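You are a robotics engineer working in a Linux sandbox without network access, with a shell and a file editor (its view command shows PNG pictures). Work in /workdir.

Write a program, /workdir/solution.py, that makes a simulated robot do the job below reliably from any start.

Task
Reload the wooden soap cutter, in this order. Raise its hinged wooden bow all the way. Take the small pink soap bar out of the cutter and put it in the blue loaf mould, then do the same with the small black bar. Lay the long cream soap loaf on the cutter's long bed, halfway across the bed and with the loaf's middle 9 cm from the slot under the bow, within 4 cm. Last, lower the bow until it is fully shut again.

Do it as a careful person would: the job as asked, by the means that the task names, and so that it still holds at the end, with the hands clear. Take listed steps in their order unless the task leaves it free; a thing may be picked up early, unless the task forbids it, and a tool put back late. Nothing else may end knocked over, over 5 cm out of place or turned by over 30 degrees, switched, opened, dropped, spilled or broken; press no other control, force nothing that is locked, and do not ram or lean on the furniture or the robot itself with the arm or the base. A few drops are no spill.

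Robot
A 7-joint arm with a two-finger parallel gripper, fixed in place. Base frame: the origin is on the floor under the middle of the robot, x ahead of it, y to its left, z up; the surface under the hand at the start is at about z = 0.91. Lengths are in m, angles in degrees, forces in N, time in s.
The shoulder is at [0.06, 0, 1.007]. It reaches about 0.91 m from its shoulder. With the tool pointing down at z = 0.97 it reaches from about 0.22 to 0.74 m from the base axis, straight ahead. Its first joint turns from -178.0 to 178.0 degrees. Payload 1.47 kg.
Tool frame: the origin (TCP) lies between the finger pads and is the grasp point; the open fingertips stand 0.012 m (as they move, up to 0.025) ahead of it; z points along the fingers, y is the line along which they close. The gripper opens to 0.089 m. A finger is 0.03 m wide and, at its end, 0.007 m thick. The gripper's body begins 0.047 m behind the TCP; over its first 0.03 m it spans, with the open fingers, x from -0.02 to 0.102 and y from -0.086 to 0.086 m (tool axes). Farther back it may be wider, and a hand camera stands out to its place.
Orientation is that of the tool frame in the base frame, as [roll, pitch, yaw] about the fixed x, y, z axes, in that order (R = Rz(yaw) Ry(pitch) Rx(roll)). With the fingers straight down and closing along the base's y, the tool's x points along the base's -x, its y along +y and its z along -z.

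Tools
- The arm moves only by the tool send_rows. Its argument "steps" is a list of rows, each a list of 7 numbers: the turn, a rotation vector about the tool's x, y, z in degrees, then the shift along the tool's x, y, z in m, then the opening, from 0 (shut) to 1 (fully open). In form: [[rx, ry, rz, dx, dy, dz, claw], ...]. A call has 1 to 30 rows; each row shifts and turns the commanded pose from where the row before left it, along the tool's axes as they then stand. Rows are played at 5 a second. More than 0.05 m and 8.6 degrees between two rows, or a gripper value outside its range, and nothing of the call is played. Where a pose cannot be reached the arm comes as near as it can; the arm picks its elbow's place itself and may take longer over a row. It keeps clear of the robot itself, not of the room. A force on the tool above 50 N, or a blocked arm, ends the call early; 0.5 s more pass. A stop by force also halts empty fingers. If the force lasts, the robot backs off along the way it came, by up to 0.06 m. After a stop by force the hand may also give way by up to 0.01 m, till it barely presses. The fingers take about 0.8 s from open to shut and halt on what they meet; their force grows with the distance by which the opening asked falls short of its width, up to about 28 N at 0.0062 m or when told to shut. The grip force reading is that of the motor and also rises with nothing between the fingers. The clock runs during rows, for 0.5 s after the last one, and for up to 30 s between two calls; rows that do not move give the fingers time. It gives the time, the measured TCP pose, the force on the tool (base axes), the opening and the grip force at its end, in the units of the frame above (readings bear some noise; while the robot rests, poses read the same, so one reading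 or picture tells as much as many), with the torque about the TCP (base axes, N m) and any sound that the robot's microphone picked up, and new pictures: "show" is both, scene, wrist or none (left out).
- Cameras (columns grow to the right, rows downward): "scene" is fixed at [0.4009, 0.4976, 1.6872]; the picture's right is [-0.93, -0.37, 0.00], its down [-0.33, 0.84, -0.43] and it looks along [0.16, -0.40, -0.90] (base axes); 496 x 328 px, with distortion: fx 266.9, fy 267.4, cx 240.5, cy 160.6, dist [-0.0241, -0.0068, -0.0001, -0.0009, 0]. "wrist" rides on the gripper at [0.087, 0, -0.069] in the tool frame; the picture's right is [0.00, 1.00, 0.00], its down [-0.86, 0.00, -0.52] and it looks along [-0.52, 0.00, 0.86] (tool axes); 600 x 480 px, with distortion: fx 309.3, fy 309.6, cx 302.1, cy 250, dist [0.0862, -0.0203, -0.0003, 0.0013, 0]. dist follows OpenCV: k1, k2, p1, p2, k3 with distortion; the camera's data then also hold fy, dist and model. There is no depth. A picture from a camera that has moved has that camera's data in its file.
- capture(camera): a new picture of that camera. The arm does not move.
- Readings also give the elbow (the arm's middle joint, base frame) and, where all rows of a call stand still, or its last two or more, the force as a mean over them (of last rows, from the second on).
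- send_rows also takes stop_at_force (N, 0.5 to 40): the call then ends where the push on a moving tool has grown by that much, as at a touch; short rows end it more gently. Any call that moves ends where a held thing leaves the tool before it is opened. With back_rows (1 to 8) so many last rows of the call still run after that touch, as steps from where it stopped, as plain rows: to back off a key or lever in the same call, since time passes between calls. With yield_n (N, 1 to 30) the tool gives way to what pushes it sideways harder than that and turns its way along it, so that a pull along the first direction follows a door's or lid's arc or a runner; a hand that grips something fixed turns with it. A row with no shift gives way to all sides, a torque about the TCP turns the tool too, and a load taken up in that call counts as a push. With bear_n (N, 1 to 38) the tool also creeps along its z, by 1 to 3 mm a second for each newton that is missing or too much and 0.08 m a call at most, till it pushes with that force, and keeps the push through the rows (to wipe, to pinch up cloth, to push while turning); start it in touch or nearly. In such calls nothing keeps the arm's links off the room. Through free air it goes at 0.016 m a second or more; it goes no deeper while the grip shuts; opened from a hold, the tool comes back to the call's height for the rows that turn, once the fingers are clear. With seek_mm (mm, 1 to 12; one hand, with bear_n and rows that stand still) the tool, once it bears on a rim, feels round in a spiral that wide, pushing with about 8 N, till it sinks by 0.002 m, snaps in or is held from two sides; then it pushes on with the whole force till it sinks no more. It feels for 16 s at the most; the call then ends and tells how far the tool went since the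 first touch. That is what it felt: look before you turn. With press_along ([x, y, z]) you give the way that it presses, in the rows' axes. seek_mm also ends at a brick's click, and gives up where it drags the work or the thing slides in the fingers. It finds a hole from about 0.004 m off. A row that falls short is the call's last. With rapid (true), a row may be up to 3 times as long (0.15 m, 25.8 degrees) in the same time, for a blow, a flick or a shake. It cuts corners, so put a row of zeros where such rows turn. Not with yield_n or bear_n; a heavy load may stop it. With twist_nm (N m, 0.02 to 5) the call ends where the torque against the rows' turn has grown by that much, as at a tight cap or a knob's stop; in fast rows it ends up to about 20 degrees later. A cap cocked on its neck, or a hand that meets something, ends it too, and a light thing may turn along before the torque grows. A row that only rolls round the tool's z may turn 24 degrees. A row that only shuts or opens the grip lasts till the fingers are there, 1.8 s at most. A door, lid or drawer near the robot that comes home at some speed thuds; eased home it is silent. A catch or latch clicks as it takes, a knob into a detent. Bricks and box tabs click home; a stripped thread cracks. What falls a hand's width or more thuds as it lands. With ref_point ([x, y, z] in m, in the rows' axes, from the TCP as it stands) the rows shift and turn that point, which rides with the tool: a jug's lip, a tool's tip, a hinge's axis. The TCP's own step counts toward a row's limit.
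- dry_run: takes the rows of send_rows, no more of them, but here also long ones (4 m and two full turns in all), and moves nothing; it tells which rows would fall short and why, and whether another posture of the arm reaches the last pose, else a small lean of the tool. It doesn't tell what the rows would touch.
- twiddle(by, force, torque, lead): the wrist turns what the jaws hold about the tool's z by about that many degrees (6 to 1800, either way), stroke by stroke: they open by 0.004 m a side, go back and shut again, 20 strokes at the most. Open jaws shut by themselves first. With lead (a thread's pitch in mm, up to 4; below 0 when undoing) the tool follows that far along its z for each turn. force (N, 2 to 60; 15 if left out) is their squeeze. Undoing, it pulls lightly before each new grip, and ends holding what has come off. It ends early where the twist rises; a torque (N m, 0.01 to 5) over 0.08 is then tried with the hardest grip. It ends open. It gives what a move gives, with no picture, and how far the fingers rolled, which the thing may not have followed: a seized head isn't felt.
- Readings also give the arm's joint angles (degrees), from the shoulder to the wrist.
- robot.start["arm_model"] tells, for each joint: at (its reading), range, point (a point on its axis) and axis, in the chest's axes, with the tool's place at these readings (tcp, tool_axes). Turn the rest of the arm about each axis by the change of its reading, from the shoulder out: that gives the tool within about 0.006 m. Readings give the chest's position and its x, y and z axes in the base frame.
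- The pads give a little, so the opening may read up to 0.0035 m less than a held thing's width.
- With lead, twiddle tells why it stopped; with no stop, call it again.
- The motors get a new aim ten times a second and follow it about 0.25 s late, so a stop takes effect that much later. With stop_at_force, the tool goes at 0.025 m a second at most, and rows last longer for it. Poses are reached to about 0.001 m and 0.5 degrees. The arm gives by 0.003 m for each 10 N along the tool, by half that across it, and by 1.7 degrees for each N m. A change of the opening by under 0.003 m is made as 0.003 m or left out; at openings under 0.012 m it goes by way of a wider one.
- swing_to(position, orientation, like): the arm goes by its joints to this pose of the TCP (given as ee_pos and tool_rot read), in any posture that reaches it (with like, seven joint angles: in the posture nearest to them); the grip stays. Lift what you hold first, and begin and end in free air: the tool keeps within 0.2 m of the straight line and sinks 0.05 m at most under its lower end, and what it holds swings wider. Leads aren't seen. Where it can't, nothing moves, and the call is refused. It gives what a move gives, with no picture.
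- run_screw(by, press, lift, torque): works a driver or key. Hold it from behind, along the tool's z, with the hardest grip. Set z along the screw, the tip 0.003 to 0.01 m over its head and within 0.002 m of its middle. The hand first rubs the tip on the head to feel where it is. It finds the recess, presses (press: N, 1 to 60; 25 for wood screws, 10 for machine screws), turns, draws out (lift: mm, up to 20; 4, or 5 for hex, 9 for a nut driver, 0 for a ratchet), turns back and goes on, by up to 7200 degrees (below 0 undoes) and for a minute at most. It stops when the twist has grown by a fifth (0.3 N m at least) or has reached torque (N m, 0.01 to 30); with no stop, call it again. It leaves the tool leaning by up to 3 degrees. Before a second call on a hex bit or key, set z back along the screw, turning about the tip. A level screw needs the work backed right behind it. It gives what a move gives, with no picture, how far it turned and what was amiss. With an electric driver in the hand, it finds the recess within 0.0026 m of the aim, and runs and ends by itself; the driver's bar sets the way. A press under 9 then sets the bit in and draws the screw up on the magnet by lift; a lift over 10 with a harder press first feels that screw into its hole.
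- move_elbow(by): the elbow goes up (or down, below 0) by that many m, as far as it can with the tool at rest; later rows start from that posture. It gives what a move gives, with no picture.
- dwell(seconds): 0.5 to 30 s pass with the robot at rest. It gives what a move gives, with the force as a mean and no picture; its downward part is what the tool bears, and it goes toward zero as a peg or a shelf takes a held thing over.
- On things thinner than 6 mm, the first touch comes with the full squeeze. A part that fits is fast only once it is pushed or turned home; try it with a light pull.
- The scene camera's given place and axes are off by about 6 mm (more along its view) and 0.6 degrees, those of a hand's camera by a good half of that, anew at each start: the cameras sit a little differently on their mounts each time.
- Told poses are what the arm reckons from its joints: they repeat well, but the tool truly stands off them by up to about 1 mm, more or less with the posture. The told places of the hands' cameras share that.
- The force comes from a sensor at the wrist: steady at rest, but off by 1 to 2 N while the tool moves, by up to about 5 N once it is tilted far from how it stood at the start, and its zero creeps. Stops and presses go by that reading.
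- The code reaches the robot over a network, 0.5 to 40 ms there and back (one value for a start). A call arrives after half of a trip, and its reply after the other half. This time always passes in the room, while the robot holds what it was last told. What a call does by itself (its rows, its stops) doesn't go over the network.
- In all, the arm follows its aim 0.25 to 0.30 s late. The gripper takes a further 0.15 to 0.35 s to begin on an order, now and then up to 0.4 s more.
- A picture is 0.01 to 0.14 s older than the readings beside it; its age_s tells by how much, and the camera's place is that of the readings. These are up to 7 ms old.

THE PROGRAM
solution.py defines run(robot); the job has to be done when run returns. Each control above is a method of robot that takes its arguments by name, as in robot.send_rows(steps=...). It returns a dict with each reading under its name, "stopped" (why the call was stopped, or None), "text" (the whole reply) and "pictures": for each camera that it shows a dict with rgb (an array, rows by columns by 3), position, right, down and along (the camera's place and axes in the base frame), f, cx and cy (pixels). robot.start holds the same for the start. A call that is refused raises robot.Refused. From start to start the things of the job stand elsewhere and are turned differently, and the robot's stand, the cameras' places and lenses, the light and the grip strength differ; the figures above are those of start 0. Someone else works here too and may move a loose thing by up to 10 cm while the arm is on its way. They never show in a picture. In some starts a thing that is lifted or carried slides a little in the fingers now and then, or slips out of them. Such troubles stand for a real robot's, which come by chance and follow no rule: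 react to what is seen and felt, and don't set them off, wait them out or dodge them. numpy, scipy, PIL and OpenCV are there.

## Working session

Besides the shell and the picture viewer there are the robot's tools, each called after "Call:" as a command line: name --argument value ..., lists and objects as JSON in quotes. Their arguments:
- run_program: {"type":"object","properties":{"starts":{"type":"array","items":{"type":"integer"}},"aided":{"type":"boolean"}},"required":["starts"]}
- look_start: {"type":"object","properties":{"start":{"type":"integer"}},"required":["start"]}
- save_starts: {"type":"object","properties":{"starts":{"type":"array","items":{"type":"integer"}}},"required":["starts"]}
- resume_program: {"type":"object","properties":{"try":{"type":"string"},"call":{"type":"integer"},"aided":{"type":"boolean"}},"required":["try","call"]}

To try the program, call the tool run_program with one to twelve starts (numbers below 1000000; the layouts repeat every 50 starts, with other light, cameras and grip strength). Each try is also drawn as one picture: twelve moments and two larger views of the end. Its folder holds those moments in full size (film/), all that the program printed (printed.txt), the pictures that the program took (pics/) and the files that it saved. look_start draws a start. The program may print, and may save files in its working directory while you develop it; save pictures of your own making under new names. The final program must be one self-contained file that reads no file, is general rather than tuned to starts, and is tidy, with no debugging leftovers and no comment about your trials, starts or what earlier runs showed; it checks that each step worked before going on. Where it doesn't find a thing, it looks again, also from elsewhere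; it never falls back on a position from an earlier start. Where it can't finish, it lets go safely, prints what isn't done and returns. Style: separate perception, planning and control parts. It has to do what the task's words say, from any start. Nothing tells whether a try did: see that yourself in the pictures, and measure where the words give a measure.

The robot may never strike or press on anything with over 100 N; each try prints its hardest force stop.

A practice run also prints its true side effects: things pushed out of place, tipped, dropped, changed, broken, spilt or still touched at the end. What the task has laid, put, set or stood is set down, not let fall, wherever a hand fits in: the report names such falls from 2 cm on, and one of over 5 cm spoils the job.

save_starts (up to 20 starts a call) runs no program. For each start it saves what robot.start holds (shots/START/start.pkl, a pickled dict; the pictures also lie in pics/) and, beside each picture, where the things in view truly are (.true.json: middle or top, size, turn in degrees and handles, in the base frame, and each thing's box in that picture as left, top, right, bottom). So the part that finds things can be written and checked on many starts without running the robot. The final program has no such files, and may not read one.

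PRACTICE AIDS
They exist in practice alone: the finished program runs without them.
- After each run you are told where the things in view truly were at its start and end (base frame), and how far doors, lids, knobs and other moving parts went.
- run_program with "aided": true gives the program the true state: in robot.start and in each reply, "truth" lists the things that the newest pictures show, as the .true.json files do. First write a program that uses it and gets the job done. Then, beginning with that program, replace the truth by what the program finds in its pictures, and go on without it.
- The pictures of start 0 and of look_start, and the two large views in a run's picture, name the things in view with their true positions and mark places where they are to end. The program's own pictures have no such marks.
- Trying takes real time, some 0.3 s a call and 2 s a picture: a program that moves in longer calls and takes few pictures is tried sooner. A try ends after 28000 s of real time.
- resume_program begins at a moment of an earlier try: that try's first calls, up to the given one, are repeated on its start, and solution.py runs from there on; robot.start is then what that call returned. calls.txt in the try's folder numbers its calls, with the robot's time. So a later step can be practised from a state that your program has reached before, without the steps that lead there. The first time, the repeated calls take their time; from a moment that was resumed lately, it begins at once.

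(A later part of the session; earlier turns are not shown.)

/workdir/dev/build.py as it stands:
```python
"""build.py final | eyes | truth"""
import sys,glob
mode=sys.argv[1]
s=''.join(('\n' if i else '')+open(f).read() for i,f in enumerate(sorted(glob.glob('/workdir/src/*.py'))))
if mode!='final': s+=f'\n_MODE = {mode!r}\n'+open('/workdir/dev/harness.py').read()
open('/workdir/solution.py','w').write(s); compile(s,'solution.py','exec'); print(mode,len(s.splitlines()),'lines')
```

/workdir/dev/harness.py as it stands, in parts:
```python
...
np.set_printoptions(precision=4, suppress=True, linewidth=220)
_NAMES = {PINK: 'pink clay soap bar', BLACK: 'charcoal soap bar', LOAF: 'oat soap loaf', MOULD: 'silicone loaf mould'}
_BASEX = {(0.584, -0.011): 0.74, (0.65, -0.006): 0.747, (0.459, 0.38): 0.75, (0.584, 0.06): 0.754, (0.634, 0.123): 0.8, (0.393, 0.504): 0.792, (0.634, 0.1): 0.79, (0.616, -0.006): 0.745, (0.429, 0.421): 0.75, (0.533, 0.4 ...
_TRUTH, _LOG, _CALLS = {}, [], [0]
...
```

View /workdir/runs/009_start0/film.png

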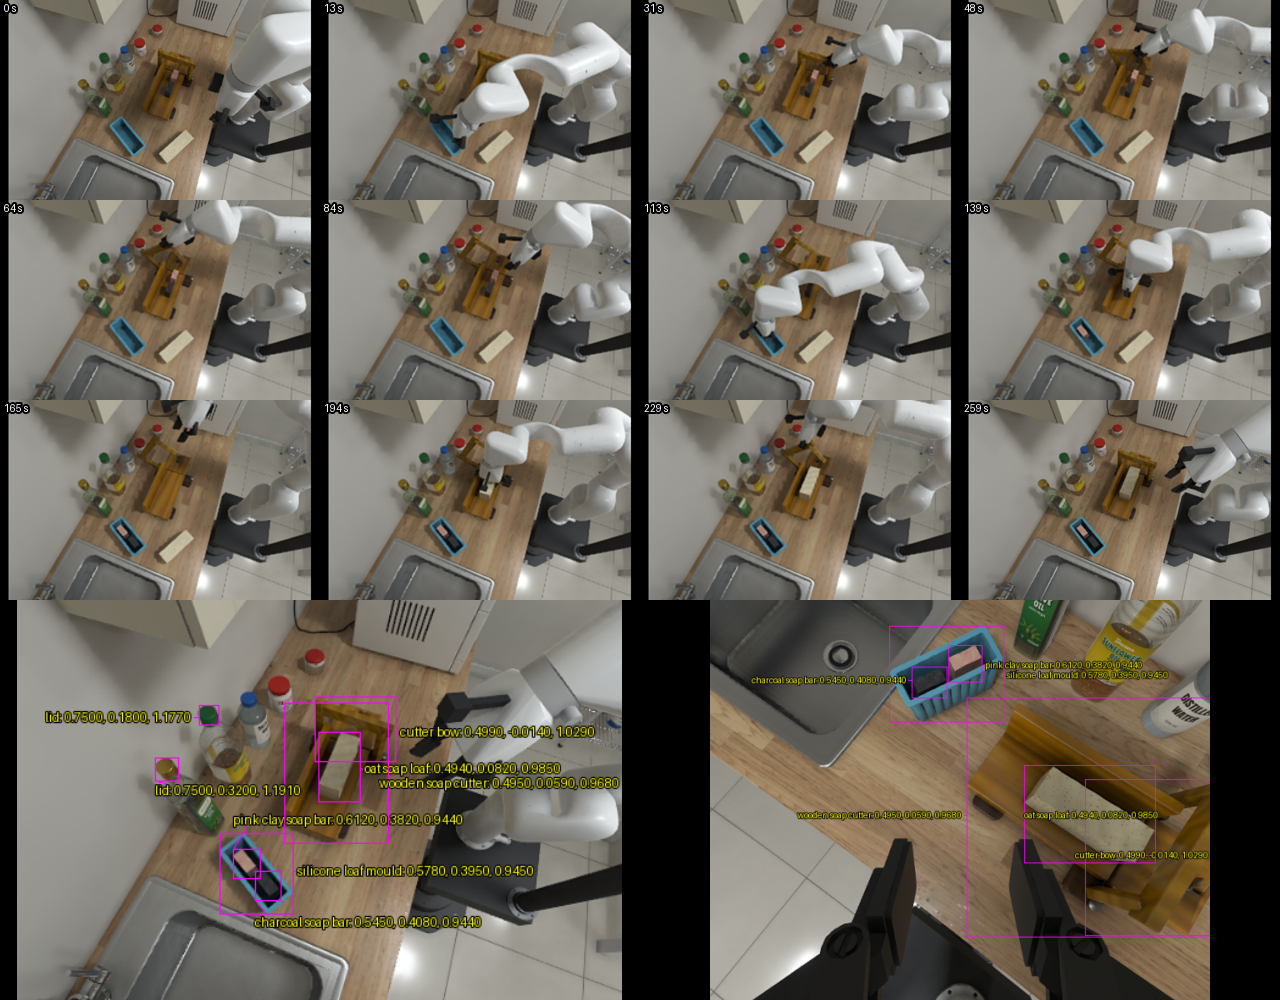

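```bash
cd /workdir; grep -v "see wrist\|plan_route\| grip<" runs/009_start0/printed.txt | cut -c1-210 | sed 's/the force on the tool changed.*//' | head -90
```

```text
    1 see scene in survey want None: black bar(0.484,0.122,0.985) cutter(0.584,-0.011,0.910) loaf(0.364,0.355,0.939) mould(0.579,0.395,0.910) pink bar(0.484,0.042,0.985) bow -0.0/-0.0 cpu 0.0
  3 t8.0 travel<inspect<persist n29 p[0.4424, 0.0351, 1.2296] F[-0.2, 0.3, 0.1] w0.0889 q[8, -29, -5, 108, 6, 80, -21] 
  5 t12.3 travel<inspect<persist n14 p[0.5295, 0.3734, 1.1018] F[-0.3, -0.1, 0.1] w0.0889 q[21, 8, 21, 94, -11, 59, 21] 
  7 t15.5 travel<inspect<persist n9 p[0.3121, 0.3306, 1.0909] F[-0.2, 0.0, 0.0] w0.0889 q[29, -30, 23, 129, 2, 59, 26] 
  9 t19.7 travel<inspect<turn_bow n14 p[0.4425, 0.0333, 1.2285] F[-0.3, 0.0, 0.1] w0.0889 q[19, -30, -13, 107, 0, 81, -16] 
    plan_stroke: cost 0.0 cpu 0.2
  12 t23.9 travel<stroke<turn_bow n7 p[0.4042, -0.0191, 1.1135] F[-0.4, -0.2, 0.5] w0.0452 q[7, -57, -9, 151, -8, 48, 1] 
  14 t25.6 slide<reach_for<stroke n2 p[0.4068, -0.0193, 1.1094] F[-0.5, -0.2, 0.4] w0.0452 q[7, -56, -9, 152, -8, 47, 1] 
  15 t29.2 feel_towards<reach_for<stroke n14 p[0.4396, -0.0174, 1.0678] F[-0.5, -0.3, 0.5] w0.0452 q[7, -48, -10, 154, -8, 36, 1] 
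  17 t34.7 swing_bow<stroke<turn_bow n17 p[0.499, -0.0178, 1.1157] F[-3.7, -2.5, 0.6] w0.0179 q[11, -18, -12, 115, -3, 70, -2] 
  19 t38.0 slide<stroke<turn_bow n5 p[0.4858, -0.0185, 1.1746] F[-0.2, -0.1, 0.1] w0.0447 q[11, -19, -11, 106, -3, 79, -2] 
    plan_stroke: cost 0.0 cpu 0.2
  21 t40.8 travel<stroke<turn_bow n7 p[0.4609, -0.0194, 1.1628] F[-0.1, -0.3, 0.1] w0.0447 q[8, -43, -9, 136, -6, 48, 1] 
  23 t42.5 slide<reach_for<stroke n2 p[0.4611, -0.0195, 1.1577] F[-0.4, 0.0, 0.4] w0.0447 q[8, -43, -10, 138, -6, 47, 0] 
  24 t46.1 feel_towards<reach_for<stroke n14 p[0.4952, -0.0175, 1.1145] F[-0.5, -0.2, 0.3] w0.0447 q[9, -37, -11, 141, -6, 36, 0] 
  26 t51.8 swing_bow<stroke<turn_bow n16 p[0.5673, -0.018, 1.1367] F[-2.6, -2.2, -0.3] w0.0179 q[12, -6, -14, 100, 1, 71, -4] 
  28 t54.6 slide<stroke<turn_bow n5 p[0.5522, -0.0187, 1.1955] F[-0.2, -0.1, 0.3] w0.0447 q[12, -7, -14, 91, 1, 80, -4] 
    plan_stroke: cost 0.3 cpu 0.3
  30 t57.5 travel<stroke<turn_bow n7 p[0.5254, -0.0207, 1.1904] F[-0.3, 0.0, 0.4] w0.0447 q[10, -30, -11, 125, -4, 45, -1] 
  32 t59.2 slide<reach_for<stroke n2 p[0.5252, -0.0203, 1.1863] F[-0.4, -0.1, 0.3] w0.0447 q[10, -31, -11, 126, -4, 43, -1] 
  33 t62.9 feel_towards<reach_for<stroke n14 p[0.5611, -0.0178, 1.1443] F[-0.4, 0.0, 0.4] w0.0447 q[11, -24, -12, 128, -3, 34, -1] 
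  35 t67.1 swing_bow<stroke<turn_bow n12 p[0.6188, -0.0187, 1.1429] F[-1.9, -0.6, 2.3] w0.0179 q[12, -2, -14, 98, 3, 60, -4] 
  36 t70.3 swing_bow<stroke<turn_bow n23 p[0.6336, -0.0182, 1.1396] F[-0.3, -0.5, 1.4] w0.0179 q[11, 5, -15, 89, 4, 67, -5] stopped in row 13: 
  38 t73.2 slide<stroke<turn_bow n5 p[0.6141, -0.0204, 1.196] F[-0.2, -0.2, 0.2] w0.0447 q[11, 3, -15, 81, 4, 77, -4] 
  39 t76.0 travel<inspect<turn_bow n8 p[0.5039, 0.0555, 1.2646] F[-0.4, -0.1, 0.2] w0.0447 q[15, -15, -5, 90, -4, 83, 8] 
  41 t80.1 travel<inspect<move_soap n14 p[0.5232, 0.3898, 1.1048] F[-0.2, 0.3, 0.4] w0.0447 q[32, 12, 15, 86, -20, 67, 48] 
  43 t84.3 travel<inspect<move_soap n14 p[0.4273, 0.0379, 1.1364] F[-0.1, -0.2, 0.1] w0.0447 q[17, -38, -7, 130, -8, 66, 8] 
    plan_pick: axis 1 cost 0.4 tilt 16 cpu 3.8
  46 t91.6 travel<pick_up<move_soap n5 p[0.4627, 0.0418, 1.0683] F[-0.4, -0.1, 0.0] w0.0668 q[16, -27, -8, 131, -7, 60, 12] 
  48 t93.2 slide<reach_for<pick_up n2 p[0.465, 0.042, 1.0628] F[-0.1, -0.4, 0.2] w0.0668 q[16, -27, -8, 131, -7, 60, 11] 
  49 t96.9 feel_towards<reach_for<pick_up n14 p[0.4798, 0.042, 1.01] F[-0.2, -0.1, 0.1] w0.0668 q[16, -22, -9, 136, -7, 50, 12] 
  51 t100.7 slide<pick_up<move_soap n8 p[0.4789, 0.0421, 1.0694] F[-0.1, -0.3, -0.7] w0.052 q[16, -24, -8, 128, -6, 60, 11] 
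      in hand pink bar [-0.0027  0.      0.0253] -> [-0.003  -0.0001  0.0253] 0
    plan_set_down: row [ 0.     -0.0038  0.0346  0.      0.      0.      0.    ] cost 1.4 tilt 16 z 0.9692 open 0.0560 parked False cpu 0.6
  53 t105.9 travel<set_down<move_soap n15 p[0.6098, 0.3791, 1.0528] F[-0.3, 0.0, -0.3] w0.052 q[32, 28, 0, 70, 8, 68, -33] 
      in hand pink bar [-0.003  -0.0001  0.0253] -> [-0.0018 -0.0005  0.0256] 0
    plan_set_down: row [ 0.     -0.0035  0.0343  0.1043  0.0027  0.      0.    ] cost 0.4 tilt 16 z 0.9691 open 0.0560 parked False cpu 0.2
  55 t107.9 slide<set_down<move_soap n2 p[0.6093, 0.3777, 1.0513] F[-0.1, 0.1, -0.8] w0.052 q[32, 28, 0, 70, 8, 69, -33] 
  56 t113.3 feel_towards<lower<set_down n22 p[0.6094, 0.3783, 0.969] F[-0.3, 0.0, 0.5] w0.052 q[32, 29, 1, 82, 9, 56, -35] stopped in row 22: 
  58 t117.3 slide<lower<set_down n12 p[0.6087, 0.3779, 1.0512] F[-0.2, 0.0, -0.1] w0.0559 q[31, 28, 1, 70, 8, 69, -33] 
  59 t118.9 travel<inspect<move_soap n5 p[0.5472, 0.3364, 1.1037] F[0.3, 0.2, -0.3] w0.0559 q[31, 11, 1, 86, 8, 69, -32] 
  61 t120.9 travel<inspect<move_soap n3 p[0.545, 0.3372, 1.1043] F[-0.1, 0.0, 0.0] w0.0559 q[31, 10, 1, 87, 8, 68, -32] 
  63 t124.7 travel<inspect<move_soap n12 p[0.4509, 0.0671, 1.1431] F[-0.3, -0.1, 0.0] w0.0559 q[17, -23, -12, 114, 9, 79, -57] 
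    plan_pick: axis 1 cost 0.5 tilt 2 cpu 3.6
  66 t133.5 travel<pick_up<move_soap n13 p[0.4802, 0.1215, 1.0705] F[0.1, -0.1, 0.1] w0.0671 q[11, -10, 5, 111, 0, 76, 16] 
  68 t135.2 slide<reach_for<pick_up n2 p[0.4799, 0.1227, 1.0643] F[0.2, -0.1, 0.0] w0.0671 q[11, -10, 5, 112, 0, 76, 16] 
  69 t138.8 feel_towards<reach_for<pick_up n14 p[0.4825, 0.1216, 1.0109] F[-0.1, 0.2, 0.1] w0.0671 q[11, -9, 5, 120, 0, 67, 16] 
  71 t142.6 slide<pick_up<move_soap n8 p[0.4815, 0.1216, 1.0709] F[-0.1, 0.0, -0.9] w0.052 q[11, -10, 5, 111, 0, 77, 16] 
      in hand black bar [ 0.0005 -0.0003  0.0261] -> [ 0.0005 -0.0004  0.026 ] 0
    plan_set_down: row [ 0.     -0.001  -0.0362  0.1669 -0.0001  0.      0.    ] cost 1.5 tilt 2 z 0.9700 open 0.0560 parked False cpu 0.5
  73 t147.7 travel<set_down<move_soap n14 p[0.5469, 0.4105, 1.0521] F[0.1, -0.2, -0.3] w0.052 q[30, 35, 18, 56, -10, 88, -19] 
      in hand black bar [ 0.0005 -0.0004  0.026 ] -> [ 0.0007 -0.0002  0.0256] 0
    plan_set_down: row [ 0.      0.0038 -0.036   0.1669 -0.0001  0.      0.    ] cost 0.5 tilt 2 z 0.9696 open 0.0560 parked False cpu 0.3
  75 t149.6 slide<set_down<move_soap n2 p[0.5439, 0.4066, 1.0512] F[0.0, -0.1, -0.8] w0.052 q[29, 33, 18, 59, -9, 87, -19] 
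  76 t154.8 feel_towards<lower<set_down n22 p[0.5452, 0.4055, 0.9703] F[0.1, 0.3, 0.6] w0.052 q[27, 32, 18, 74, -9, 73, -18] stopped in row 21: 
  78 t158.9 slide<lower<set_down n12 p[0.5454, 0.4059, 1.0513] F[0.1, 0.2, 0.0] w0.0559 q[30, 34, 18, 57, -9, 88, -18] 
  79 t160.5 travel<inspect<move_soap n5 p[0.5371, 0.3401, 1.1133] F[-0.1, 0.1, 0.0] w0.0559 q[21, 16, 17, 77, -4, 79, -21] 
  81 t164.7 travel<inspect<move_soap n14 p[0.4949, 0.025, 1.2632] F[0.0, 0.0, -0.2] w0.0559 q[0, -13, -2, 86, 9, 90, -34] 
  83 t169.1 travel<inspect<move_soap n15 p[0.3188, 0.3281, 1.0987] F[-0.2, 0.0, 0.1] w0.0559 q[15, -32, 31, 126, 13, 63, 6] 
    plan_pick: axis 0 cost 0.0 tilt 0 cpu 0.8
  86 t173.9 travel<pick_up<move_soap n8 p[0.3645, 0.3557, 1.0157] F[0.1, 0.0, -0.1] w0.0671 q[15, -2, 34, 111, 1, 71, -14] 
  88 t175.6 slide<reach_for<pick_up n2 p[0.3634, 0.3544, 1.0109] F[0.1, 0.2, 0.1] w0.0671 q[15, -2, 34, 112, 1, 70, -14] 
  89 t179.2 feel_towards<reach_for<pick_up n14 p[0.3638, 0.3552, 0.9556] F[-0.2, 0.1, 0.1] w0.0671 q[15, 1, 34, 118, 0, 62, -12] 
  91 t183.2 slide<pick_up<move_soap n8 p[0.3637, 0.355, 1.016] F[0.0, 0.2, -4.6] w0.052 q[15, -2, 34, 111, 2, 71, -14] 
      in hand loaf [-0.0001 -0.0001  0.0168] -> [ 0.001  -0.0001  0.0168] 0
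    plan_set_down: row [ 0.  0. -0.  0.  0.  0.  0.] cost 0.5 tilt 0 z 1.0018 open 0.0582 parked False cpu 0.3
  93 t187.3 travel<set_down<move_soap n12 p[0.495, 0.0804, 1.0429] F[-0.1, 0.2, -4.7] w0.052 q[-1, -7, 10, 112, 2, 75, -81] 
      in hand loaf [ 0.001  -0.0001  0.0168] -> [ 0.0011 -0.      0.0162] 0
    plan_set_down: row [ 0.  0. -0.  0.  0.  0.  0.] cost 0.0 tilt 0 z 1.0012 open 0.0582 parked False cpu 0.2
  95 t189.2 slide<set_down<move_soap n2 p[0.4939, 0.0806, 1.0414] F[0.0, 0.1, -4.7] w0.052 q[-1, -7, 10, 112, 2, 75, -81] 
  96 t192.6 feel_towards<lower<set_down n15 p[0.4948, 0.0815, 1.0016] F[0.4, 0.2, -3.1] w0.052 q[0, -6, 10, 118, 1, 68, -81] stopped in row 14: 
  98 t195.9 slide<lower<set_down n6 p[0.4944, 0.0812, 1.0414] F[0.1, 0.2, -0.1] w0.0588 q[0, -7, 10, 112, 2, 75, -81] 
  99 t198.9 travel<inspect<move_soap n12 p[0.493, 0.0254, 1.2655] F[-0.2, 0.2, 0.0] w0.0588 q[-8, -13, 5, 86, 11, 91, -36] 
  101 t200.9 travel<inspect<turn_bow n3 p[0.4927, 0.0287, 1.2646] F[-0.2, 0.2, 0.2] w0.0588 q[-8, -14, 6, 87, 10, 90, -32] 
    plan_stroke: cost 0.3 cpu 0.2
  104 t205.1 travel<stroke<turn_bow n8 p[0.6143, -0.0196, 1.1953] F[0.1, 0.4, 0.4] w0.0445 q[-10, 3, 7, 82, 3, 76, -4] 
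  106 t206.8 slide<reach_for<stroke n2 p[0.6148, -0.02, 1.1918] F[-0.2, 0.2, 0.2] w0.0447 q[-10, 3, 7, 83, 3, 75, -4] 
  107 t210.4 feel_towards<reach_for<stroke n14 p[0.6334, -0.0179, 1.1383] F[-0.1, -0.1, 0.3] w0.0445 q[-10, 4, 7, 90, 3, 66, -4] 
  109 t215.4 swing_bow<stroke<turn_bow n15 p[0.5628, -0.0183, 1.1438] F[2.2, 0.9, 0.1] w0.0179 q[-8, -23, 4, 128, 11, 34, -11] 
  111 t218.5 slide<stroke<turn_bow n6 p[0.5231, -0.0212, 1.1892] F[-0.4, 0.0, 0.3] w0.0445 q[-10, -30, 5, 126, 11, 44, -12] 
    plan_stroke: cost 0.0 cpu 0.2
  113 t221.4 travel<stroke<turn_bow n7 p[0.5502, -0.019, 1.194] F[-0.4, 0.0, 0.1] w0.0445 q[-12, -7, 8, 92, 4, 79, -6] 
  115 t223.1 slide<reach_for<stroke n2 p[0.5547, -0.0196, 1.19] F[-0.2, 0.0, 0.2] w0.0445 q[-12, -6, 8, 91, 4, 80, -6] 
  116 t226.7 feel_towards<reach_for<stroke n14 p[0.5691, -0.0182, 1.136] F[-0.1, 0.1, 0.2] w0.0445 q[-11, -5, 8, 99, 4, 71, -6] 
  118 t232.3 swing_bow<stroke<turn_bow n16 p[0.4973, -0.0181, 1.1149] F[2.5, -0.1, 0.3] w0.0179 q[-9, -35, 4, 140, 12, 37, -13] 
  120 t235.2 slide<stroke<turn_bow n5 p[0.4603, -0.02, 1.1629] F[-0.5, -0.1, 0.4] w0.0447 q[-9, -42, 3, 136, 10, 48, -12] 
    plan_stroke: cost 0.0 cpu 0.2
  122 t237.8 travel<stroke<turn_bow n6 p[0.4832, -0.0186, 1.1723] F[-0.2, 0.0, -0.1] w0.0447 q[-11, -20, 5, 107, 5, 78, -8] 
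  124 t239.5 slide<reach_for<stroke n2 p[0.487, -0.0192, 1.1682] F[-0.2, 0.1, 0.1] w0.0447 q[-11, -19, 5, 107, 4, 78, -8] 
  125 t243.1 feel_towards<reach_for<stroke n14 p[0.5001, -0.0177, 1.1151] F[-0.7, 0.2, 0.2] w0.0447 q[-10, -18, 6, 115, 4, 69, -7] 
```

```bash
cd /workdir; python3 - <<'EOF'
s=open('dev/harness.py').read()
s=s.replace("_NAMES = {","""_print, _TRACE = print, []
def print(*a):
    line = ' '.join(map(str, a)); _TRACE.append(line)
    if not line.startswith(' '): _print(f'[{_CALLS[0]}]', line[:900])
_NAMES = {""",1)
s+="    open('trace.txt', 'w').write('\\n'.join(_TRACE) + '\\n')\n"
open('dev/harness.py','w').write(s)
EOF
python3 dev/build.py truth
```

```text
truth 1119 lines
```

Call:
run_program --starts '[2,3,5,8,13,25,33,38]' --aided true

```text
start 2: the program ran to its end; ended at 272 s after 142 calls; force stops 0; side effects: none; picture: runs/010_start2/film.png
truly, at the start (base frame, m): cutter bow middle [0.401, 0.317, 1.029], turned to -0.0 degrees (shut 0.0, open 68.0); pink clay soap bar middle [0.351, 0.347, 0.985], turned -135.0 degrees; silicone loaf mould middle [0.091, 0.674, 0.947], turned -42.0 degrees; charcoal soap bar middle [0.294, 0.403, 0.985], turned -135.0 degrees; oat soap loaf middle [0.027, 0.481, 0.939], turned -128.0 degrees; soap cutter bed top [0.351, 0.347, 0.956], turned -45.0 degrees
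truly, at the end (base frame, m): cutter bow middle [0.401, 0.317, 1.029], turned to -0.0 degrees (shut 0.0, open 68.0); pink clay soap bar middle [0.068, 0.704, 0.946], turned -133.0 degrees; silicone loaf mould middle [0.09, 0.674, 0.947], turned -42.0 degrees; charcoal soap bar middle [0.116, 0.651, 0.945], turned -132.0 degrees; oat soap loaf middle [0.329, 0.383, 0.985], turned -45.0 degrees; wing nut middle [0.465, 0.26, 0.964], turned to 0.0 degrees (shut 0.0, open 360.0); wooden soap cutter middle [0.346, 0.366, 0.968], turned -45.0 degrees
truly, parts that move: cutter bow turns from 0 (shut) to 68 (open) degrees: -0 at the start, -0 to 68 on the way, -0 at the end; wing nut turns from 0 (shut) to 360 (open) degrees: 0 at the start, 0 to 0 on the way, 0 at the end; dial turns from 0 (shut) to 355 (open) degrees: 0 at the start, 0 to 0 on the way, 0 at the end
[87] Trying again: the loaf is not where it was.
[141] The cutter is reloaded.

start 3: the program ran to its end; ended at 320 s after 163 calls; force stops 0; side effects: none; picture: runs/010_start3/film.png
truly, at the start (base frame, m): cutter bow middle [0.499, 0.056, 1.029], turned to -0.0 degrees (shut 0.0, open 68.0); pink clay soap bar middle [0.484, 0.113, 0.985], turned 180.0 degrees; silicone loaf mould middle [0.602, 0.455, 0.947], turned 73.0 degrees; charcoal soap bar middle [0.484, 0.193, 0.985], turned 180.0 degrees; oat soap loaf middle [0.325, 0.451, 0.941], turned 78.0 degrees; soap cutter bed top [0.484, 0.113, 0.956], turned -90.0 degrees; wing nut middle [0.503, -0.029, 0.964], turned to 0.0 degrees (shut 0.0, open 360.0); microwave door middle [0.278, -0.534, 1.051], turned to 0.0 degrees (shut 0.0, open 100.0); wooden soap cutter middle [0.495, 0.129, 0.968], turned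 -90.0 degrees; dial middle [0.7, -0.204, 0.958], turned to 0.0 degrees (shut 0.0, open 355.0)
truly, at the end (base frame, m): cutter bow middle [0.501, 0.056, 1.029], turned to -0.0 degrees (shut 0.0, open 68.0); pink clay soap bar middle [0.614, 0.489, 0.946], turned 164.0 degrees; silicone loaf mould middle [0.602, 0.455, 0.947], turned 73.0 degrees; charcoal soap bar middle [0.593, 0.421, 0.945], turned -16.0 degrees; oat soap loaf middle [0.496, 0.152, 0.985], turned 91.0 degrees; soap cutter bed top [0.486, 0.112, 0.956], turned -90.0 degrees; wooden soap cutter middle [0.496, 0.129, 0.968], turned -90.0 degrees; wing nut middle [0.506, -0.03, 0.964], turned to 0.0 degrees (shut 0.0, open 360.0); lid middle [0.75, 0.23, 1.177], turned -90.0 degrees
truly, parts that move: cutter bow turns from 0 (shut) to 68 (open) degrees: -0 at the start, -0 to 68 on the way, -0 at the end; wing nut turns from 0 (shut) to 360 (open) degrees: 0 at the start, 0 to 0 on the way, 0 at the end; microwave door turns from 0 (shut) to 100 (open) degrees: 0 at the start, 0 to 0 on the way, 0 at the end; dial turns from 0 (shut) to 355 (open) degrees: 0 at the start, 0 to 0 on the way, 0 at the end; tap lever turns from 0 (shut) to 40 (open) degrees: -0 at the start, -0 to -0 on the way, -0 at the end; tap spout turns from 0 (shut) to 60 (open) degrees: 0 at the start, 0 to 0 on the way, 0 at the end
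[93] Trying again: the loaf slipped out of the fingers.
[108] Trying again: the loaf slipped out of the fingers.
[162] The cutter is reloaded.

start 5: the program ran to its end; ended at 312 s after 157 calls; force stops 0; side effects: none; picture: runs/010_start5/film.png
truly, at the start (base frame, m): cutter bow middle [0.335, 0.441, 1.029], turned to -0.0 degrees (shut 0.0, open 68.0); pink clay soap bar middle [0.285, 0.47, 0.985], turned -135.0 degrees; silicone loaf mould middle [0.115, 0.794, 0.945], turned -51.0 degrees; charcoal soap bar middle [0.228, 0.527, 0.985], turned -135.0 degrees; oat soap loaf middle [0.026, 0.688, 0.939], turned 109.0 degrees; soap cutter bed top [0.285, 0.47, 0.956], turned -45.0 degrees; wing nut middle [0.399, 0.383, 0.964], turned to 0.0 degrees (shut 0.0, open 360.0); wooden soap cutter middle [0.281, 0.489, 0.968], turned -45.0 degrees
truly, at the end (base frame, m): cutter bow middle [0.335, 0.441, 1.029], turned to -0.0 degrees (shut 0.0, open 68.0); pink clay soap bar middle [0.092, 0.822, 0.944], turned -138.0 degrees; silicone loaf mould middle [0.115, 0.794, 0.945], turned -51.0 degrees; charcoal soap bar middle [0.14, 0.77, 0.944], turned -140.0 degrees; oat soap loaf middle [0.264, 0.507, 0.985], turned -45.0 degrees; wing nut middle [0.399, 0.384, 0.964], turned to 0.0 degrees (shut 0.0, open 360.0); microwave door middle [0.574, -0.11, 1.051], turned to 0.0 degrees (shut 0.0, open 100.0)
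truly, parts that move: cutter bow turns from 0 (shut) to 68 (open) degrees: -0 at the start, -0 to 68 on the way, -0 at the end; wing nut turns from 0 (shut) to 360 (open) degrees: 0 at the start, 0 to 0 on the way, 0 at the end; dial turns from 0 (shut) to 355 (open) degrees: 0 at the start, 0 to 0 on the way, 0 at the end; tap lever turns from 0 (shut) to 40 (open) degrees: -0 at the start, -0 to -0 on the way, -0 at the end; microwave door turns from 0 (shut) to 100 (open) degrees: 0 at the start, 0 to 0 on the way, 0 at the end
[49] Trying again: the fingers met something on their way to the pink bar.
[102] Trying again: the loaf slipped out of the fingers.
[156] The cutter is reloaded.

start 8: the program ran to its end; ended at 272 s after 133 calls; force stops 0; side effects: none; picture: runs/010_start8/film.png
truly, at the start (base frame, m): cutter bow middle [0.371, 0.358, 1.029], turned to -0.0 degrees (shut 0.0, open 68.0); pink clay soap bar middle [0.321, 0.388, 0.985], turned -135.0 degrees; silicone loaf mould middle [0.194, 0.717, 0.945], turned -121.0 degrees; charcoal soap bar middle [0.264, 0.444, 0.985], turned -135.0 degrees; oat soap loaf middle [0.043, 0.538, 0.939], turned 6.0 degrees; soap cutter bed top [0.321, 0.388, 0.956], turned -45.0 degrees; wooden soap cutter middle [0.317, 0.407, 0.968], turned -45.0 degrees; wing nut middle [0.435, 0.301, 0.964], turned to 0.0 degrees (shut 0.0, open 360.0)
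truly, at the end (base frame, m): cutter bow middle [0.372, 0.359, 1.029], turned to -0.0 degrees (shut 0.0, open 68.0); pink clay soap bar middle [0.209, 0.742, 0.944], turned -31.0 degrees; silicone loaf mould middle [0.194, 0.717, 0.945], turned -121.0 degrees; charcoal soap bar middle [0.179, 0.693, 0.944], turned -34.0 degrees; oat soap loaf middle [0.301, 0.424, 0.985], turned -44.0 degrees; wing nut middle [0.435, 0.301, 0.964], turned to 0.0 degrees (shut 0.0, open 360.0); wooden soap cutter middle [0.317, 0.407, 0.968], turned -45.0 degrees
truly, parts that move: cutter bow turns from 0 (shut) to 68 (open) degrees: -0 at the start, -0 to 68 on the way, -0 at the end; wing nut turns from 0 (shut) to 360 (open) degrees: 0 at the start, 0 to 0 on the way, 0 at the end; dial turns from 0 (shut) to 355 (open) degrees: 0 at the start, 0 to 0 on the way, 0 at the end; tap lever turns from 0 (shut) to 40 (open) degrees: -0 at the start, -0 to -0 on the way, -0 at the end
[132] The cutter is reloaded.

start 13: the program ran to its end; ended at 266 s after 133 calls; force stops 0; side effects: none; picture: runs/010_start13/film.png
truly, at the start (base frame, m): cutter bow middle [0.599, -0.021, 1.029], turned to -0.0 degrees (shut 0.0, open 68.0); pink clay soap bar middle [0.584, 0.035, 0.985], turned -180.0 degrees; silicone loaf mould middle [0.737, 0.352, 0.945], turned -89.0 degrees; charcoal soap bar middle [0.584, 0.115, 0.985], turned -180.0 degrees; oat soap loaf middle [0.377, 0.434, 0.941], turned -113.0 degrees; soap cutter bed top [0.584, 0.035, 0.956], turned -90.0 degrees
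truly, at the end (base frame, m): cutter bow middle [0.599, -0.022, 1.029], turned to -0.0 degrees (shut 0.0, open 68.0); pink clay soap bar middle [0.739, 0.387, 0.944], turned -179.0 degrees; silicone loaf mould middle [0.737, 0.352, 0.945], turned -89.0 degrees; charcoal soap bar middle [0.737, 0.317, 0.944], turned -179.0 degrees; oat soap loaf middle [0.595, 0.075, 0.985], turned -90.0 degrees; soap cutter bed top [0.584, 0.035, 0.956], turned -90.0 degrees; wooden soap cutter middle [0.595, 0.051, 0.968], turned -90.0 degrees
truly, parts that move: cutter bow turns from 0 (shut) to 68 (open) degrees: -0 at the start, -0 to 68 on the way, -0 at the end; wing nut turns from 0 (shut) to 360 (open) degrees: 0 at the start, 0 to 0 on the way, 0 at the end; dial turns from 0 (shut) to 355 (open) degrees: 0 at the start, 0 to 0 on the way, 0 at the end
[132] The cutter is reloaded.

start 25: the program ran to its end; ended at 265 s after 134 calls; force stops 0; side effects: none; picture: runs/010_start25/film.png
truly, at the start (base frame, m): cutter bow middle [0.396, 0.383, 1.029], turned to -0.0 degrees (shut 0.0, open 68.0); pink clay soap bar middle [0.346, 0.412, 0.985], turned -135.0 degrees; silicone loaf mould middle [0.193, 0.85, 0.947], turned -51.0 degrees; charcoal soap bar middle [0.289, 0.469, 0.985], turned -135.0 degrees; oat soap loaf middle [0.071, 0.537, 0.939], turned -124.0 degrees; soap cutter bed top [0.346, 0.412, 0.956], turned -45.0 degrees
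truly, at the end (base frame, m): cutter bow middle [0.397, 0.383, 1.029], turned to -0.0 degrees (shut 0.0, open 68.0); pink clay soap bar middle [0.173, 0.879, 0.946], turned -126.0 degrees; silicone loaf mould middle [0.193, 0.85, 0.947], turned -51.0 degrees; charcoal soap bar middle [0.212, 0.825, 0.945], turned -135.0 degrees; oat soap loaf middle [0.325, 0.448, 0.985], turned -45.0 degrees; soap cutter bed top [0.346, 0.413, 0.956], turned -45.0 degrees; wing nut middle [0.46, 0.326, 0.964], turned to 0.0 degrees (shut 0.0, open 360.0); wooden soap cutter middle [0.342, 0.432, 0.968], turned -45.0 degrees
truly, parts that move: cutter bow turns from 0 (shut) to 68 (open) degrees: -0 at the start, -0 to 67.9 on the way, -0 at the end; wing nut turns from 0 (shut) to 360 (open) degrees: 0 at the start, 0 to 0 on the way, 0 at the end; dial turns from 0 (shut) to 355 (open) degrees: 0 at the start, 0 to 0 on the way, 0 at the end; tap lever turns from 0 (shut) to 40 (open) degrees: -0 at the start, -0 to -0 on the way, -0 at the end; tap spout turns from 0 (shut) to 60 (open) degrees: 0 at the start, 0 to 0 on the way, 0 at the end
[133] The cutter is reloaded.

start 33: the program ran to its end; ended at 271 s after 133 calls; force stops 0; side effects: none; picture: runs/010_start33/film.png
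truly, at the start (base frame, m): cutter bow middle [0.355, 0.492, 1.029], turned to -0.0 degrees (shut 0.0, open 68.0); pink clay soap bar middle [0.305, 0.521, 0.985], turned -135.0 degrees; silicone loaf mould middle [0.194, 0.849, 0.945], turned 44.0 degrees; charcoal soap bar middle [0.248, 0.578, 0.985], turned -135.0 degrees; oat soap loaf middle [0.049, 0.675, 0.939], turned -154.0 degrees; soap cutter bed top [0.305, 0.521, 0.956], turned -45.0 degrees; wooden soap cutter middle [0.3, 0.54, 0.968], turned -45.0 degrees; wing nut middle [0.419, 0.434, 0.964], turned to 0.0 degrees (shut 0.0, open 360.0)
truly, at the end (base frame, m): cutter bow middle [0.355, 0.492, 1.029], turned to -0.0 degrees (shut 0.0, open 68.0); pink clay soap bar middle [0.209, 0.858, 0.941], turned 138.0 degrees; silicone loaf mould middle [0.193, 0.848, 0.945], turned 44.0 degrees; charcoal soap bar middle [0.16, 0.82, 0.941], turned -49.0 degrees; oat soap loaf middle [0.284, 0.556, 0.985], turned 136.0 degrees; wing nut middle [0.419, 0.434, 0.964], turned to 0.0 degrees (shut 0.0, open 360.0)
truly, parts that move: cutter bow turns from 0 (shut) to 68 (open) degrees: -0 at the start, -0 to 68 on the way, -0 at the end; wing nut turns from 0 (shut) to 360 (open) degrees: 0 at the start, 0 to 0 on the way, 0 at the end; dial turns from 0 (shut) to 355 (open) degrees: 0 at the start, 0 to 0 on the way, 0 at the end; tap lever turns from 0 (shut) to 40 (open) degrees: -0 at the start, -0 to -0 on the way, -0 at the end
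[132] The cutter is reloaded.

start 38: the program ran to its end; ended at 265 s after 133 calls; force stops 0; side effects: none; picture: runs/010_start38/film.png
truly, at the start (base frame, m): cutter bow middle [0.318, 0.375, 1.029], turned to -0.0 degrees (shut 0.0, open 68.0); pink clay soap bar middle [0.267, 0.404, 0.985], turned -135.0 degrees; silicone loaf mould middle [0.144, 0.746, 0.945], turned 78.0 degrees; charcoal soap bar middle [0.211, 0.461, 0.985], turned -135.0 degrees; oat soap loaf middle [0.052, 0.399, 0.939], turned -55.0 degrees; soap cutter bed top [0.267, 0.404, 0.956], turned -45.0 degrees; wooden soap cutter middle [0.263, 0.424, 0.968], turned -45.0 degrees; wing nut middle [0.381, 0.317, 0.964], turned to 0.0 degrees (shut 0.0, open 360.0)
truly, at the end (base frame, m): cutter bow middle [0.318, 0.376, 1.029], turned to -0.0 degrees (shut 0.0, open 68.0); pink clay soap bar middle [0.152, 0.785, 0.944], turned -13.0 degrees; silicone loaf mould middle [0.144, 0.746, 0.945], turned 78.0 degrees; charcoal soap bar middle [0.136, 0.707, 0.944], turned 169.0 degrees; oat soap loaf middle [0.246, 0.441, 0.985], turned -44.0 degrees; wing nut middle [0.382, 0.319, 0.964], turned to 0.0 degrees (shut 0.0, open 360.0); wooden soap cutter middle [0.263, 0.424, 0.968], turned -45.0 degrees; microwave door middle [0.574, -0.11, 1.051], turned to 0.0 degrees (shut 0.0, open 100.0)
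truly, parts that move: cutter bow turns from 0 (shut) to 68 (open) degrees: -0 at the start, -0 to 67.8 on the way, -0 at the end; wing nut turns from 0 (shut) to 360 (open) degrees: 0 at the start, 0 to 0 on the way, 0 at the end; dial turns from 0 (shut) to 355 (open) degrees: 0 at the start, 0 to 0 on the way, 0 at the end; microwave door turns from 0 (shut) to 100 (open) degrees: 0 at the start, 0 to 0 on the way, 0 at the end
[132] The cutter is reloaded.
```

```bash
cd /workdir; cat > dev/tr.sh <<'EOF'
#!/bin/bash
# tr.sh run from to
awk -v a=$2 -v b=$3 '{n=$1+0; if(n>0) c=n; if(c>=a && c<=b) print}' /workdir/runs/$1/trace.txt | grep -v "plan_route.*cost 0\.\| _stand_still<grip" | sed 's/the force on the tool changed.*//; s/ cpu 0.0//' | cut -c1-${4:-260}
EOF
chmod +x dev/tr.sh; grep -h "TRUTH moved" runs/010_*/trace.txt | cut -c1-250; dev/tr.sh 010_start2 83 88; echo; dev/tr.sh 010_start3 89 95;  dev/tr.sh 010_start3 104 110; echo; dev/tr.sh 010_start5 43 52; dev/tr.sh 010_start5 98 104
```

```text
      TRUTH moved oat soap loaf [0.027, 0.481, 0.939] -128.0 -> {'name': 'oat soap loaf', 'centre': [0.065, 0.439, 0.939], 'size': [0.158, 0.052, 0.058], 'yaw': -127.0, 'tilt': 0, 'foot_top_z': [0.91, 0.968]}
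  83 t167.4 travel<inspect<move_soap n15 p[-0.0071, 0.4333, 1.0926] F[-0.2, -0.1, 0.5] w0.0565 q[90, -21, 14, 122, -14, 63, 54] 
    84 see wrist in inspect want loaf: black bar(0.116,0.651,0.945) cutter(0.459,0.380,0.910) loaf(0.027,0.481,0.939) mould(0.090,0.674,0.910) pink bar(0.068,0.704,0.946) bow 68.0/68.0
    plan_pick: axis 0 cost 0.0 tilt 0 cpu 0.9
  85 t170.2 grip<pick_up<move_soap n1 p[-0.0066, 0.4334, 1.0927] F[-0.3, 0.0, 0.5] w0.0672 q[90, -21, 14, 122, -14, 63, 54] mean force: [-0.24, -0.1, 0.48]
      TRUTH moved oat soap loaf [0.027, 0.481, 0.939] -128.0 -> {'name': 'oat soap loaf', 'centre': [0.065, 0.439, 0.939], 'size': [0.158, 0.052, 0.058], 'yaw': -127.0, 'tilt': 0, 'foot_top_z': [0.91, 0.968]}
  86 t171.9 travel<pick_up<move_soap n6 p[0.0276, 0.4808, 1.0159] F[0.3, -0.2, 0.1] w0.0672 q[86, 1, 8, 108, 0, 71, 42] 
    87 see wrist in pick_up want loaf: black bar(0.116,0.651,0.945) cutter(0.459,0.380,0.910) loaf(0.065,0.439,0.939) mould(0.090,0.674,0.910) pink bar(0.068,0.704,0.946) bow 68.0/68.0
Trying again: the loaf is not where it was.
  88 t173.8 grip<get_clear<persist n1 p[0.0273, 0.4805, 1.0159] F[0.3, -0.3, 0.1] w0.0823 q[86, 1, 8, 108, 0, 71, 42] mean force: [0.25, -0.26, 0.06]

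    89 see wrist in pick_up want loaf: black bar(0.593,0.421,0.945) cutter(0.586,0.060,0.910) loaf(0.325,0.451,0.941) mould(0.602,0.455,0.910) pink bar(0.614,0.489,0.946) bow 68.0/68.0
  90 t183.7 slide<reach_for<pick_up n2 p[0.3255, 0.4506, 1.0125] F[0.0, -0.1, 0.4] w0.0672 q[17, 13, 48, 98, -10, 73, -12] 
  91 t187.2 feel_towards<reach_for<pick_up n14 p[0.3242, 0.4511, 0.9591] F[-0.1, -0.1, 0.6] w0.0672 q[17, 15, 46, 105, -11, 65, -10] 
  92 t188.8 grip<reach_for<pick_up n1 p[0.3245, 0.4511, 0.9592] F[0.5, 0.1, 0.3] w0.0519 q[17, 14, 46, 105, -11, 65, -10] mean force: [0.03, -0.06, 0.73]
  93 t191.4 slide<pick_up<move_soap n8 p[0.3246, 0.4505, 1.0197] F[0.0, -0.4, 0.2] w0.0 q[17, 12, 47, 98, -9, 74, -12] stopped in row 8: the held thing left the tool; the commanded pose is now the measured one
Trying again: the loaf slipped out of the fingers.
  94 t192.5 grip<get_clear<persist n1 p[0.3247, 0.4505, 1.0198] F[-0.3, -0.3, 0.3] w0.0147 q[17, 12, 47, 98, -9, 74, -12] mean force: [-0.02, -0.32, 0.38]
  95 t194.7 slide<get_clear<persist n8 p[0.3244, 0.4506, 1.0704] F[0.4, 0.4, 0.2] w0.0147 q[18, 12, 47, 89, -9, 82, -12] 
  104 t214.1 feel_towards<reach_for<pick_up n14 p[0.315, 0.4515, 0.9577] F[0.0, 0.0, 0.4] w0.0669 q[7, 18, 60, 106, -18, 66, -6] 
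  105 t215.8 grip<reach_for<pick_up n1 p[0.3148, 0.4514, 0.9579] F[-0.1, 0.6, 0.0] w0.0519 q[7, 18, 60, 106, -17, 66, -6] mean force: [-0.14, -0.05, 0.53]
  106 t217.7 slide<pick_up<move_soap n7 p[0.3149, 0.4521, 1.0178] F[0.1, -0.4, -4.2] w0.0519 q[6, 15, 61, 98, -14, 75, -8] 
      in hand loaf [0.0007 0.     0.0169] -> [0.0001 0.     0.0177] 1
    107 see wrist in pick_up want None: black bar(0.593,0.421,0.945) cutter(0.586,0.060,0.910) mould(0.602,0.455,0.910) pink bar(0.614,0.489,0.946) bow 68.0/68.0
    plan_set_down: row [ 4.  0. -0.  0.  0.  0.  0.] cost 0.2 tilt 0 z 1.0027 open 0.0582 parked False cpu 0.3
  108 t220.3 travel<set_down<move_soap n14 p[0.3972, 0.3691, 1.0262] F[-0.6, -0.3, 0.5] w0.0132 q[-11, 8, 62, 102, -8, 74, -29] stopped in row 6: the held thing left the tool; the commanded pose is now the measured one
Trying again: the loaf slipped out of the fingers.
  109 t221.4 grip<get_clear<persist n1 p[0.3973, 0.369, 1.0263] F[-0.1, -0.2, 0.8] w0.0279 q[-11, 8, 62, 102, -8, 74, -29] mean force: [0.01, -0.34, 0.72]
  110 t223.3 slide<get_clear<persist n7 p[0.3971, 0.3686, 1.0701] F[0.0, -0.2, 0.4] w0.0279 q[-10, 8, 62, 95, -7, 81, -30] 

  43 t82.8 travel<inspect<move_soap n14 p[0.2687, 0.4322, 1.1314] F[0.1, -0.1, 0.0] w0.0448 q[33, -25, 26, 124, 17, 49, -8] 
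    44 see wrist in inspect want pink bar: black bar(0.228,0.527,0.985) cutter(0.393,0.504,0.910) loaf(0.026,0.688,0.939) mould(0.115,0.794,0.910) pink bar(0.285,0.471,0.985) bow 68.0/68.0
    plan_pick: axis 1 cost 6.4 tilt 56 cpu 3.8
  45 t88.7 grip<pick_up<move_soap n1 p[0.2685, 0.4328, 1.1317] F[0.3, -0.1, 0.2] w0.0668 q[33, -25, 26, 124, 17, 49, -8] mean force: [0.19, 0.0, 0.03]
  46 t90.9 travel<pick_up<move_soap n8 p[0.248, 0.4338, 1.0563] F[0.3, -0.1, -0.1] w0.0668 q[22, -40, 52, 153, 20, 3, 16] 
    47 see wrist in pick_up want pink bar: black bar(0.228,0.527,0.985) cutter(0.393,0.504,0.910) loaf(0.026,0.688,0.939) mould(0.115,0.794,0.910) pink bar(0.285,0.471,0.985) bow 68.0/68.0
  48 t92.6 slide<reach_for<pick_up n2 p[0.2509, 0.4368, 1.0533] F[0.3, -0.1, 0.1] w0.0668 q[20, -38, 53, 153, 20, 2, 17] 
  49 t93.9 feel_towards<reach_for<pick_up n14 p[0.2559, 0.4421, 1.0489] F[0.4, -0.3, 0.2] w0.0668 q[18, -37, 55, 152, 19, 0, 17] stops so far: 1 stopped in row 4: the arm was blocked (arm near the robot's body); the commanded pose is now the measured one
Trying again: the fingers met something on their way to the pink bar.
  50 t95.0 grip<get_clear<persist n1 p[0.2558, 0.4423, 1.0488] F[0.2, 0.0, -0.1] w0.0815 q[18, -37, 55, 152, 19, 0, 17] mean force: [0.22, -0.08, -0.08] stops so far: 1
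  51 t96.6 slide<get_clear<persist n5 p[0.2557, 0.4421, 1.0794] F[0.3, 0.0, 0.0] w0.0815 q[21, -39, 50, 150, 19, 6, 15] stops so far: 1
  52 t99.8 travel<inspect<move_soap n13 p[0.0888, 0.7409, 1.0881] F[0.5, 0.0, 0.1] w0.0815 q[-59, -42, 130, 63, 19, 55, 26] stops so far: 1
    98 see wrist in pick_up want loaf: black bar(0.140,0.770,0.944) cutter(0.393,0.504,0.910) loaf(0.026,0.688,0.939) mould(0.115,0.794,0.910) pink bar(0.092,0.822,0.944) bow 68.0/68.0
  99 t197.8 slide<reach_for<pick_up n2 p[0.0343, 0.6639, 1.0082] F[0.1, -0.1, 0.0] w0.0672 q[-66, -22, 152, 93, 27, 46, -35] stops so far: 1
  100 t201.5 feel_towards<reach_for<pick_up n14 p[0.0257, 0.6864, 0.959] F[0.1, -0.2, 0.1] w0.0672 q[-64, -30, 149, 90, 35, 42, -39] stops so far: 1
  101 t203.2 grip<reach_for<pick_up n1 p[0.0261, 0.6866, 0.9591] F[-0.1, -0.3, 0.1] w0.0522 q[-64, -30, 149, 90, 35, 42, -39] mean force: [0.15, -0.09, 0.13] stops so far: 1
  102 t204.6 slide<pick_up<move_soap n7 p[0.0255, 0.6867, 1.0112] F[-0.1, -0.1, 0.1] w0.0129 q[-63, -28, 146, 86, 32, 49, -36] stops so far: 1 stopped in row 6: the held thing left the tool; the commanded pose is now the measured one
Trying again: the loaf slipped out of the fingers.
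  103 t206.0 grip<get_clear<persist n1 p[0.0258, 0.6868, 1.0112] F[0.4, 0.0, 0.0] w0.0276 q[-63, -28, 146, 86, 32, 49, -36] mean force: [0.21, -0.04, 0.03] stops so far: 1
  104 t208.3 slide<get_clear<persist n9 p[0.0252, 0.6863, 1.0697] F[0.3, -0.2, 0.0] w0.0276 q[-62, -27, 143, 78, 30, 58, -33] stops so far: 1
```

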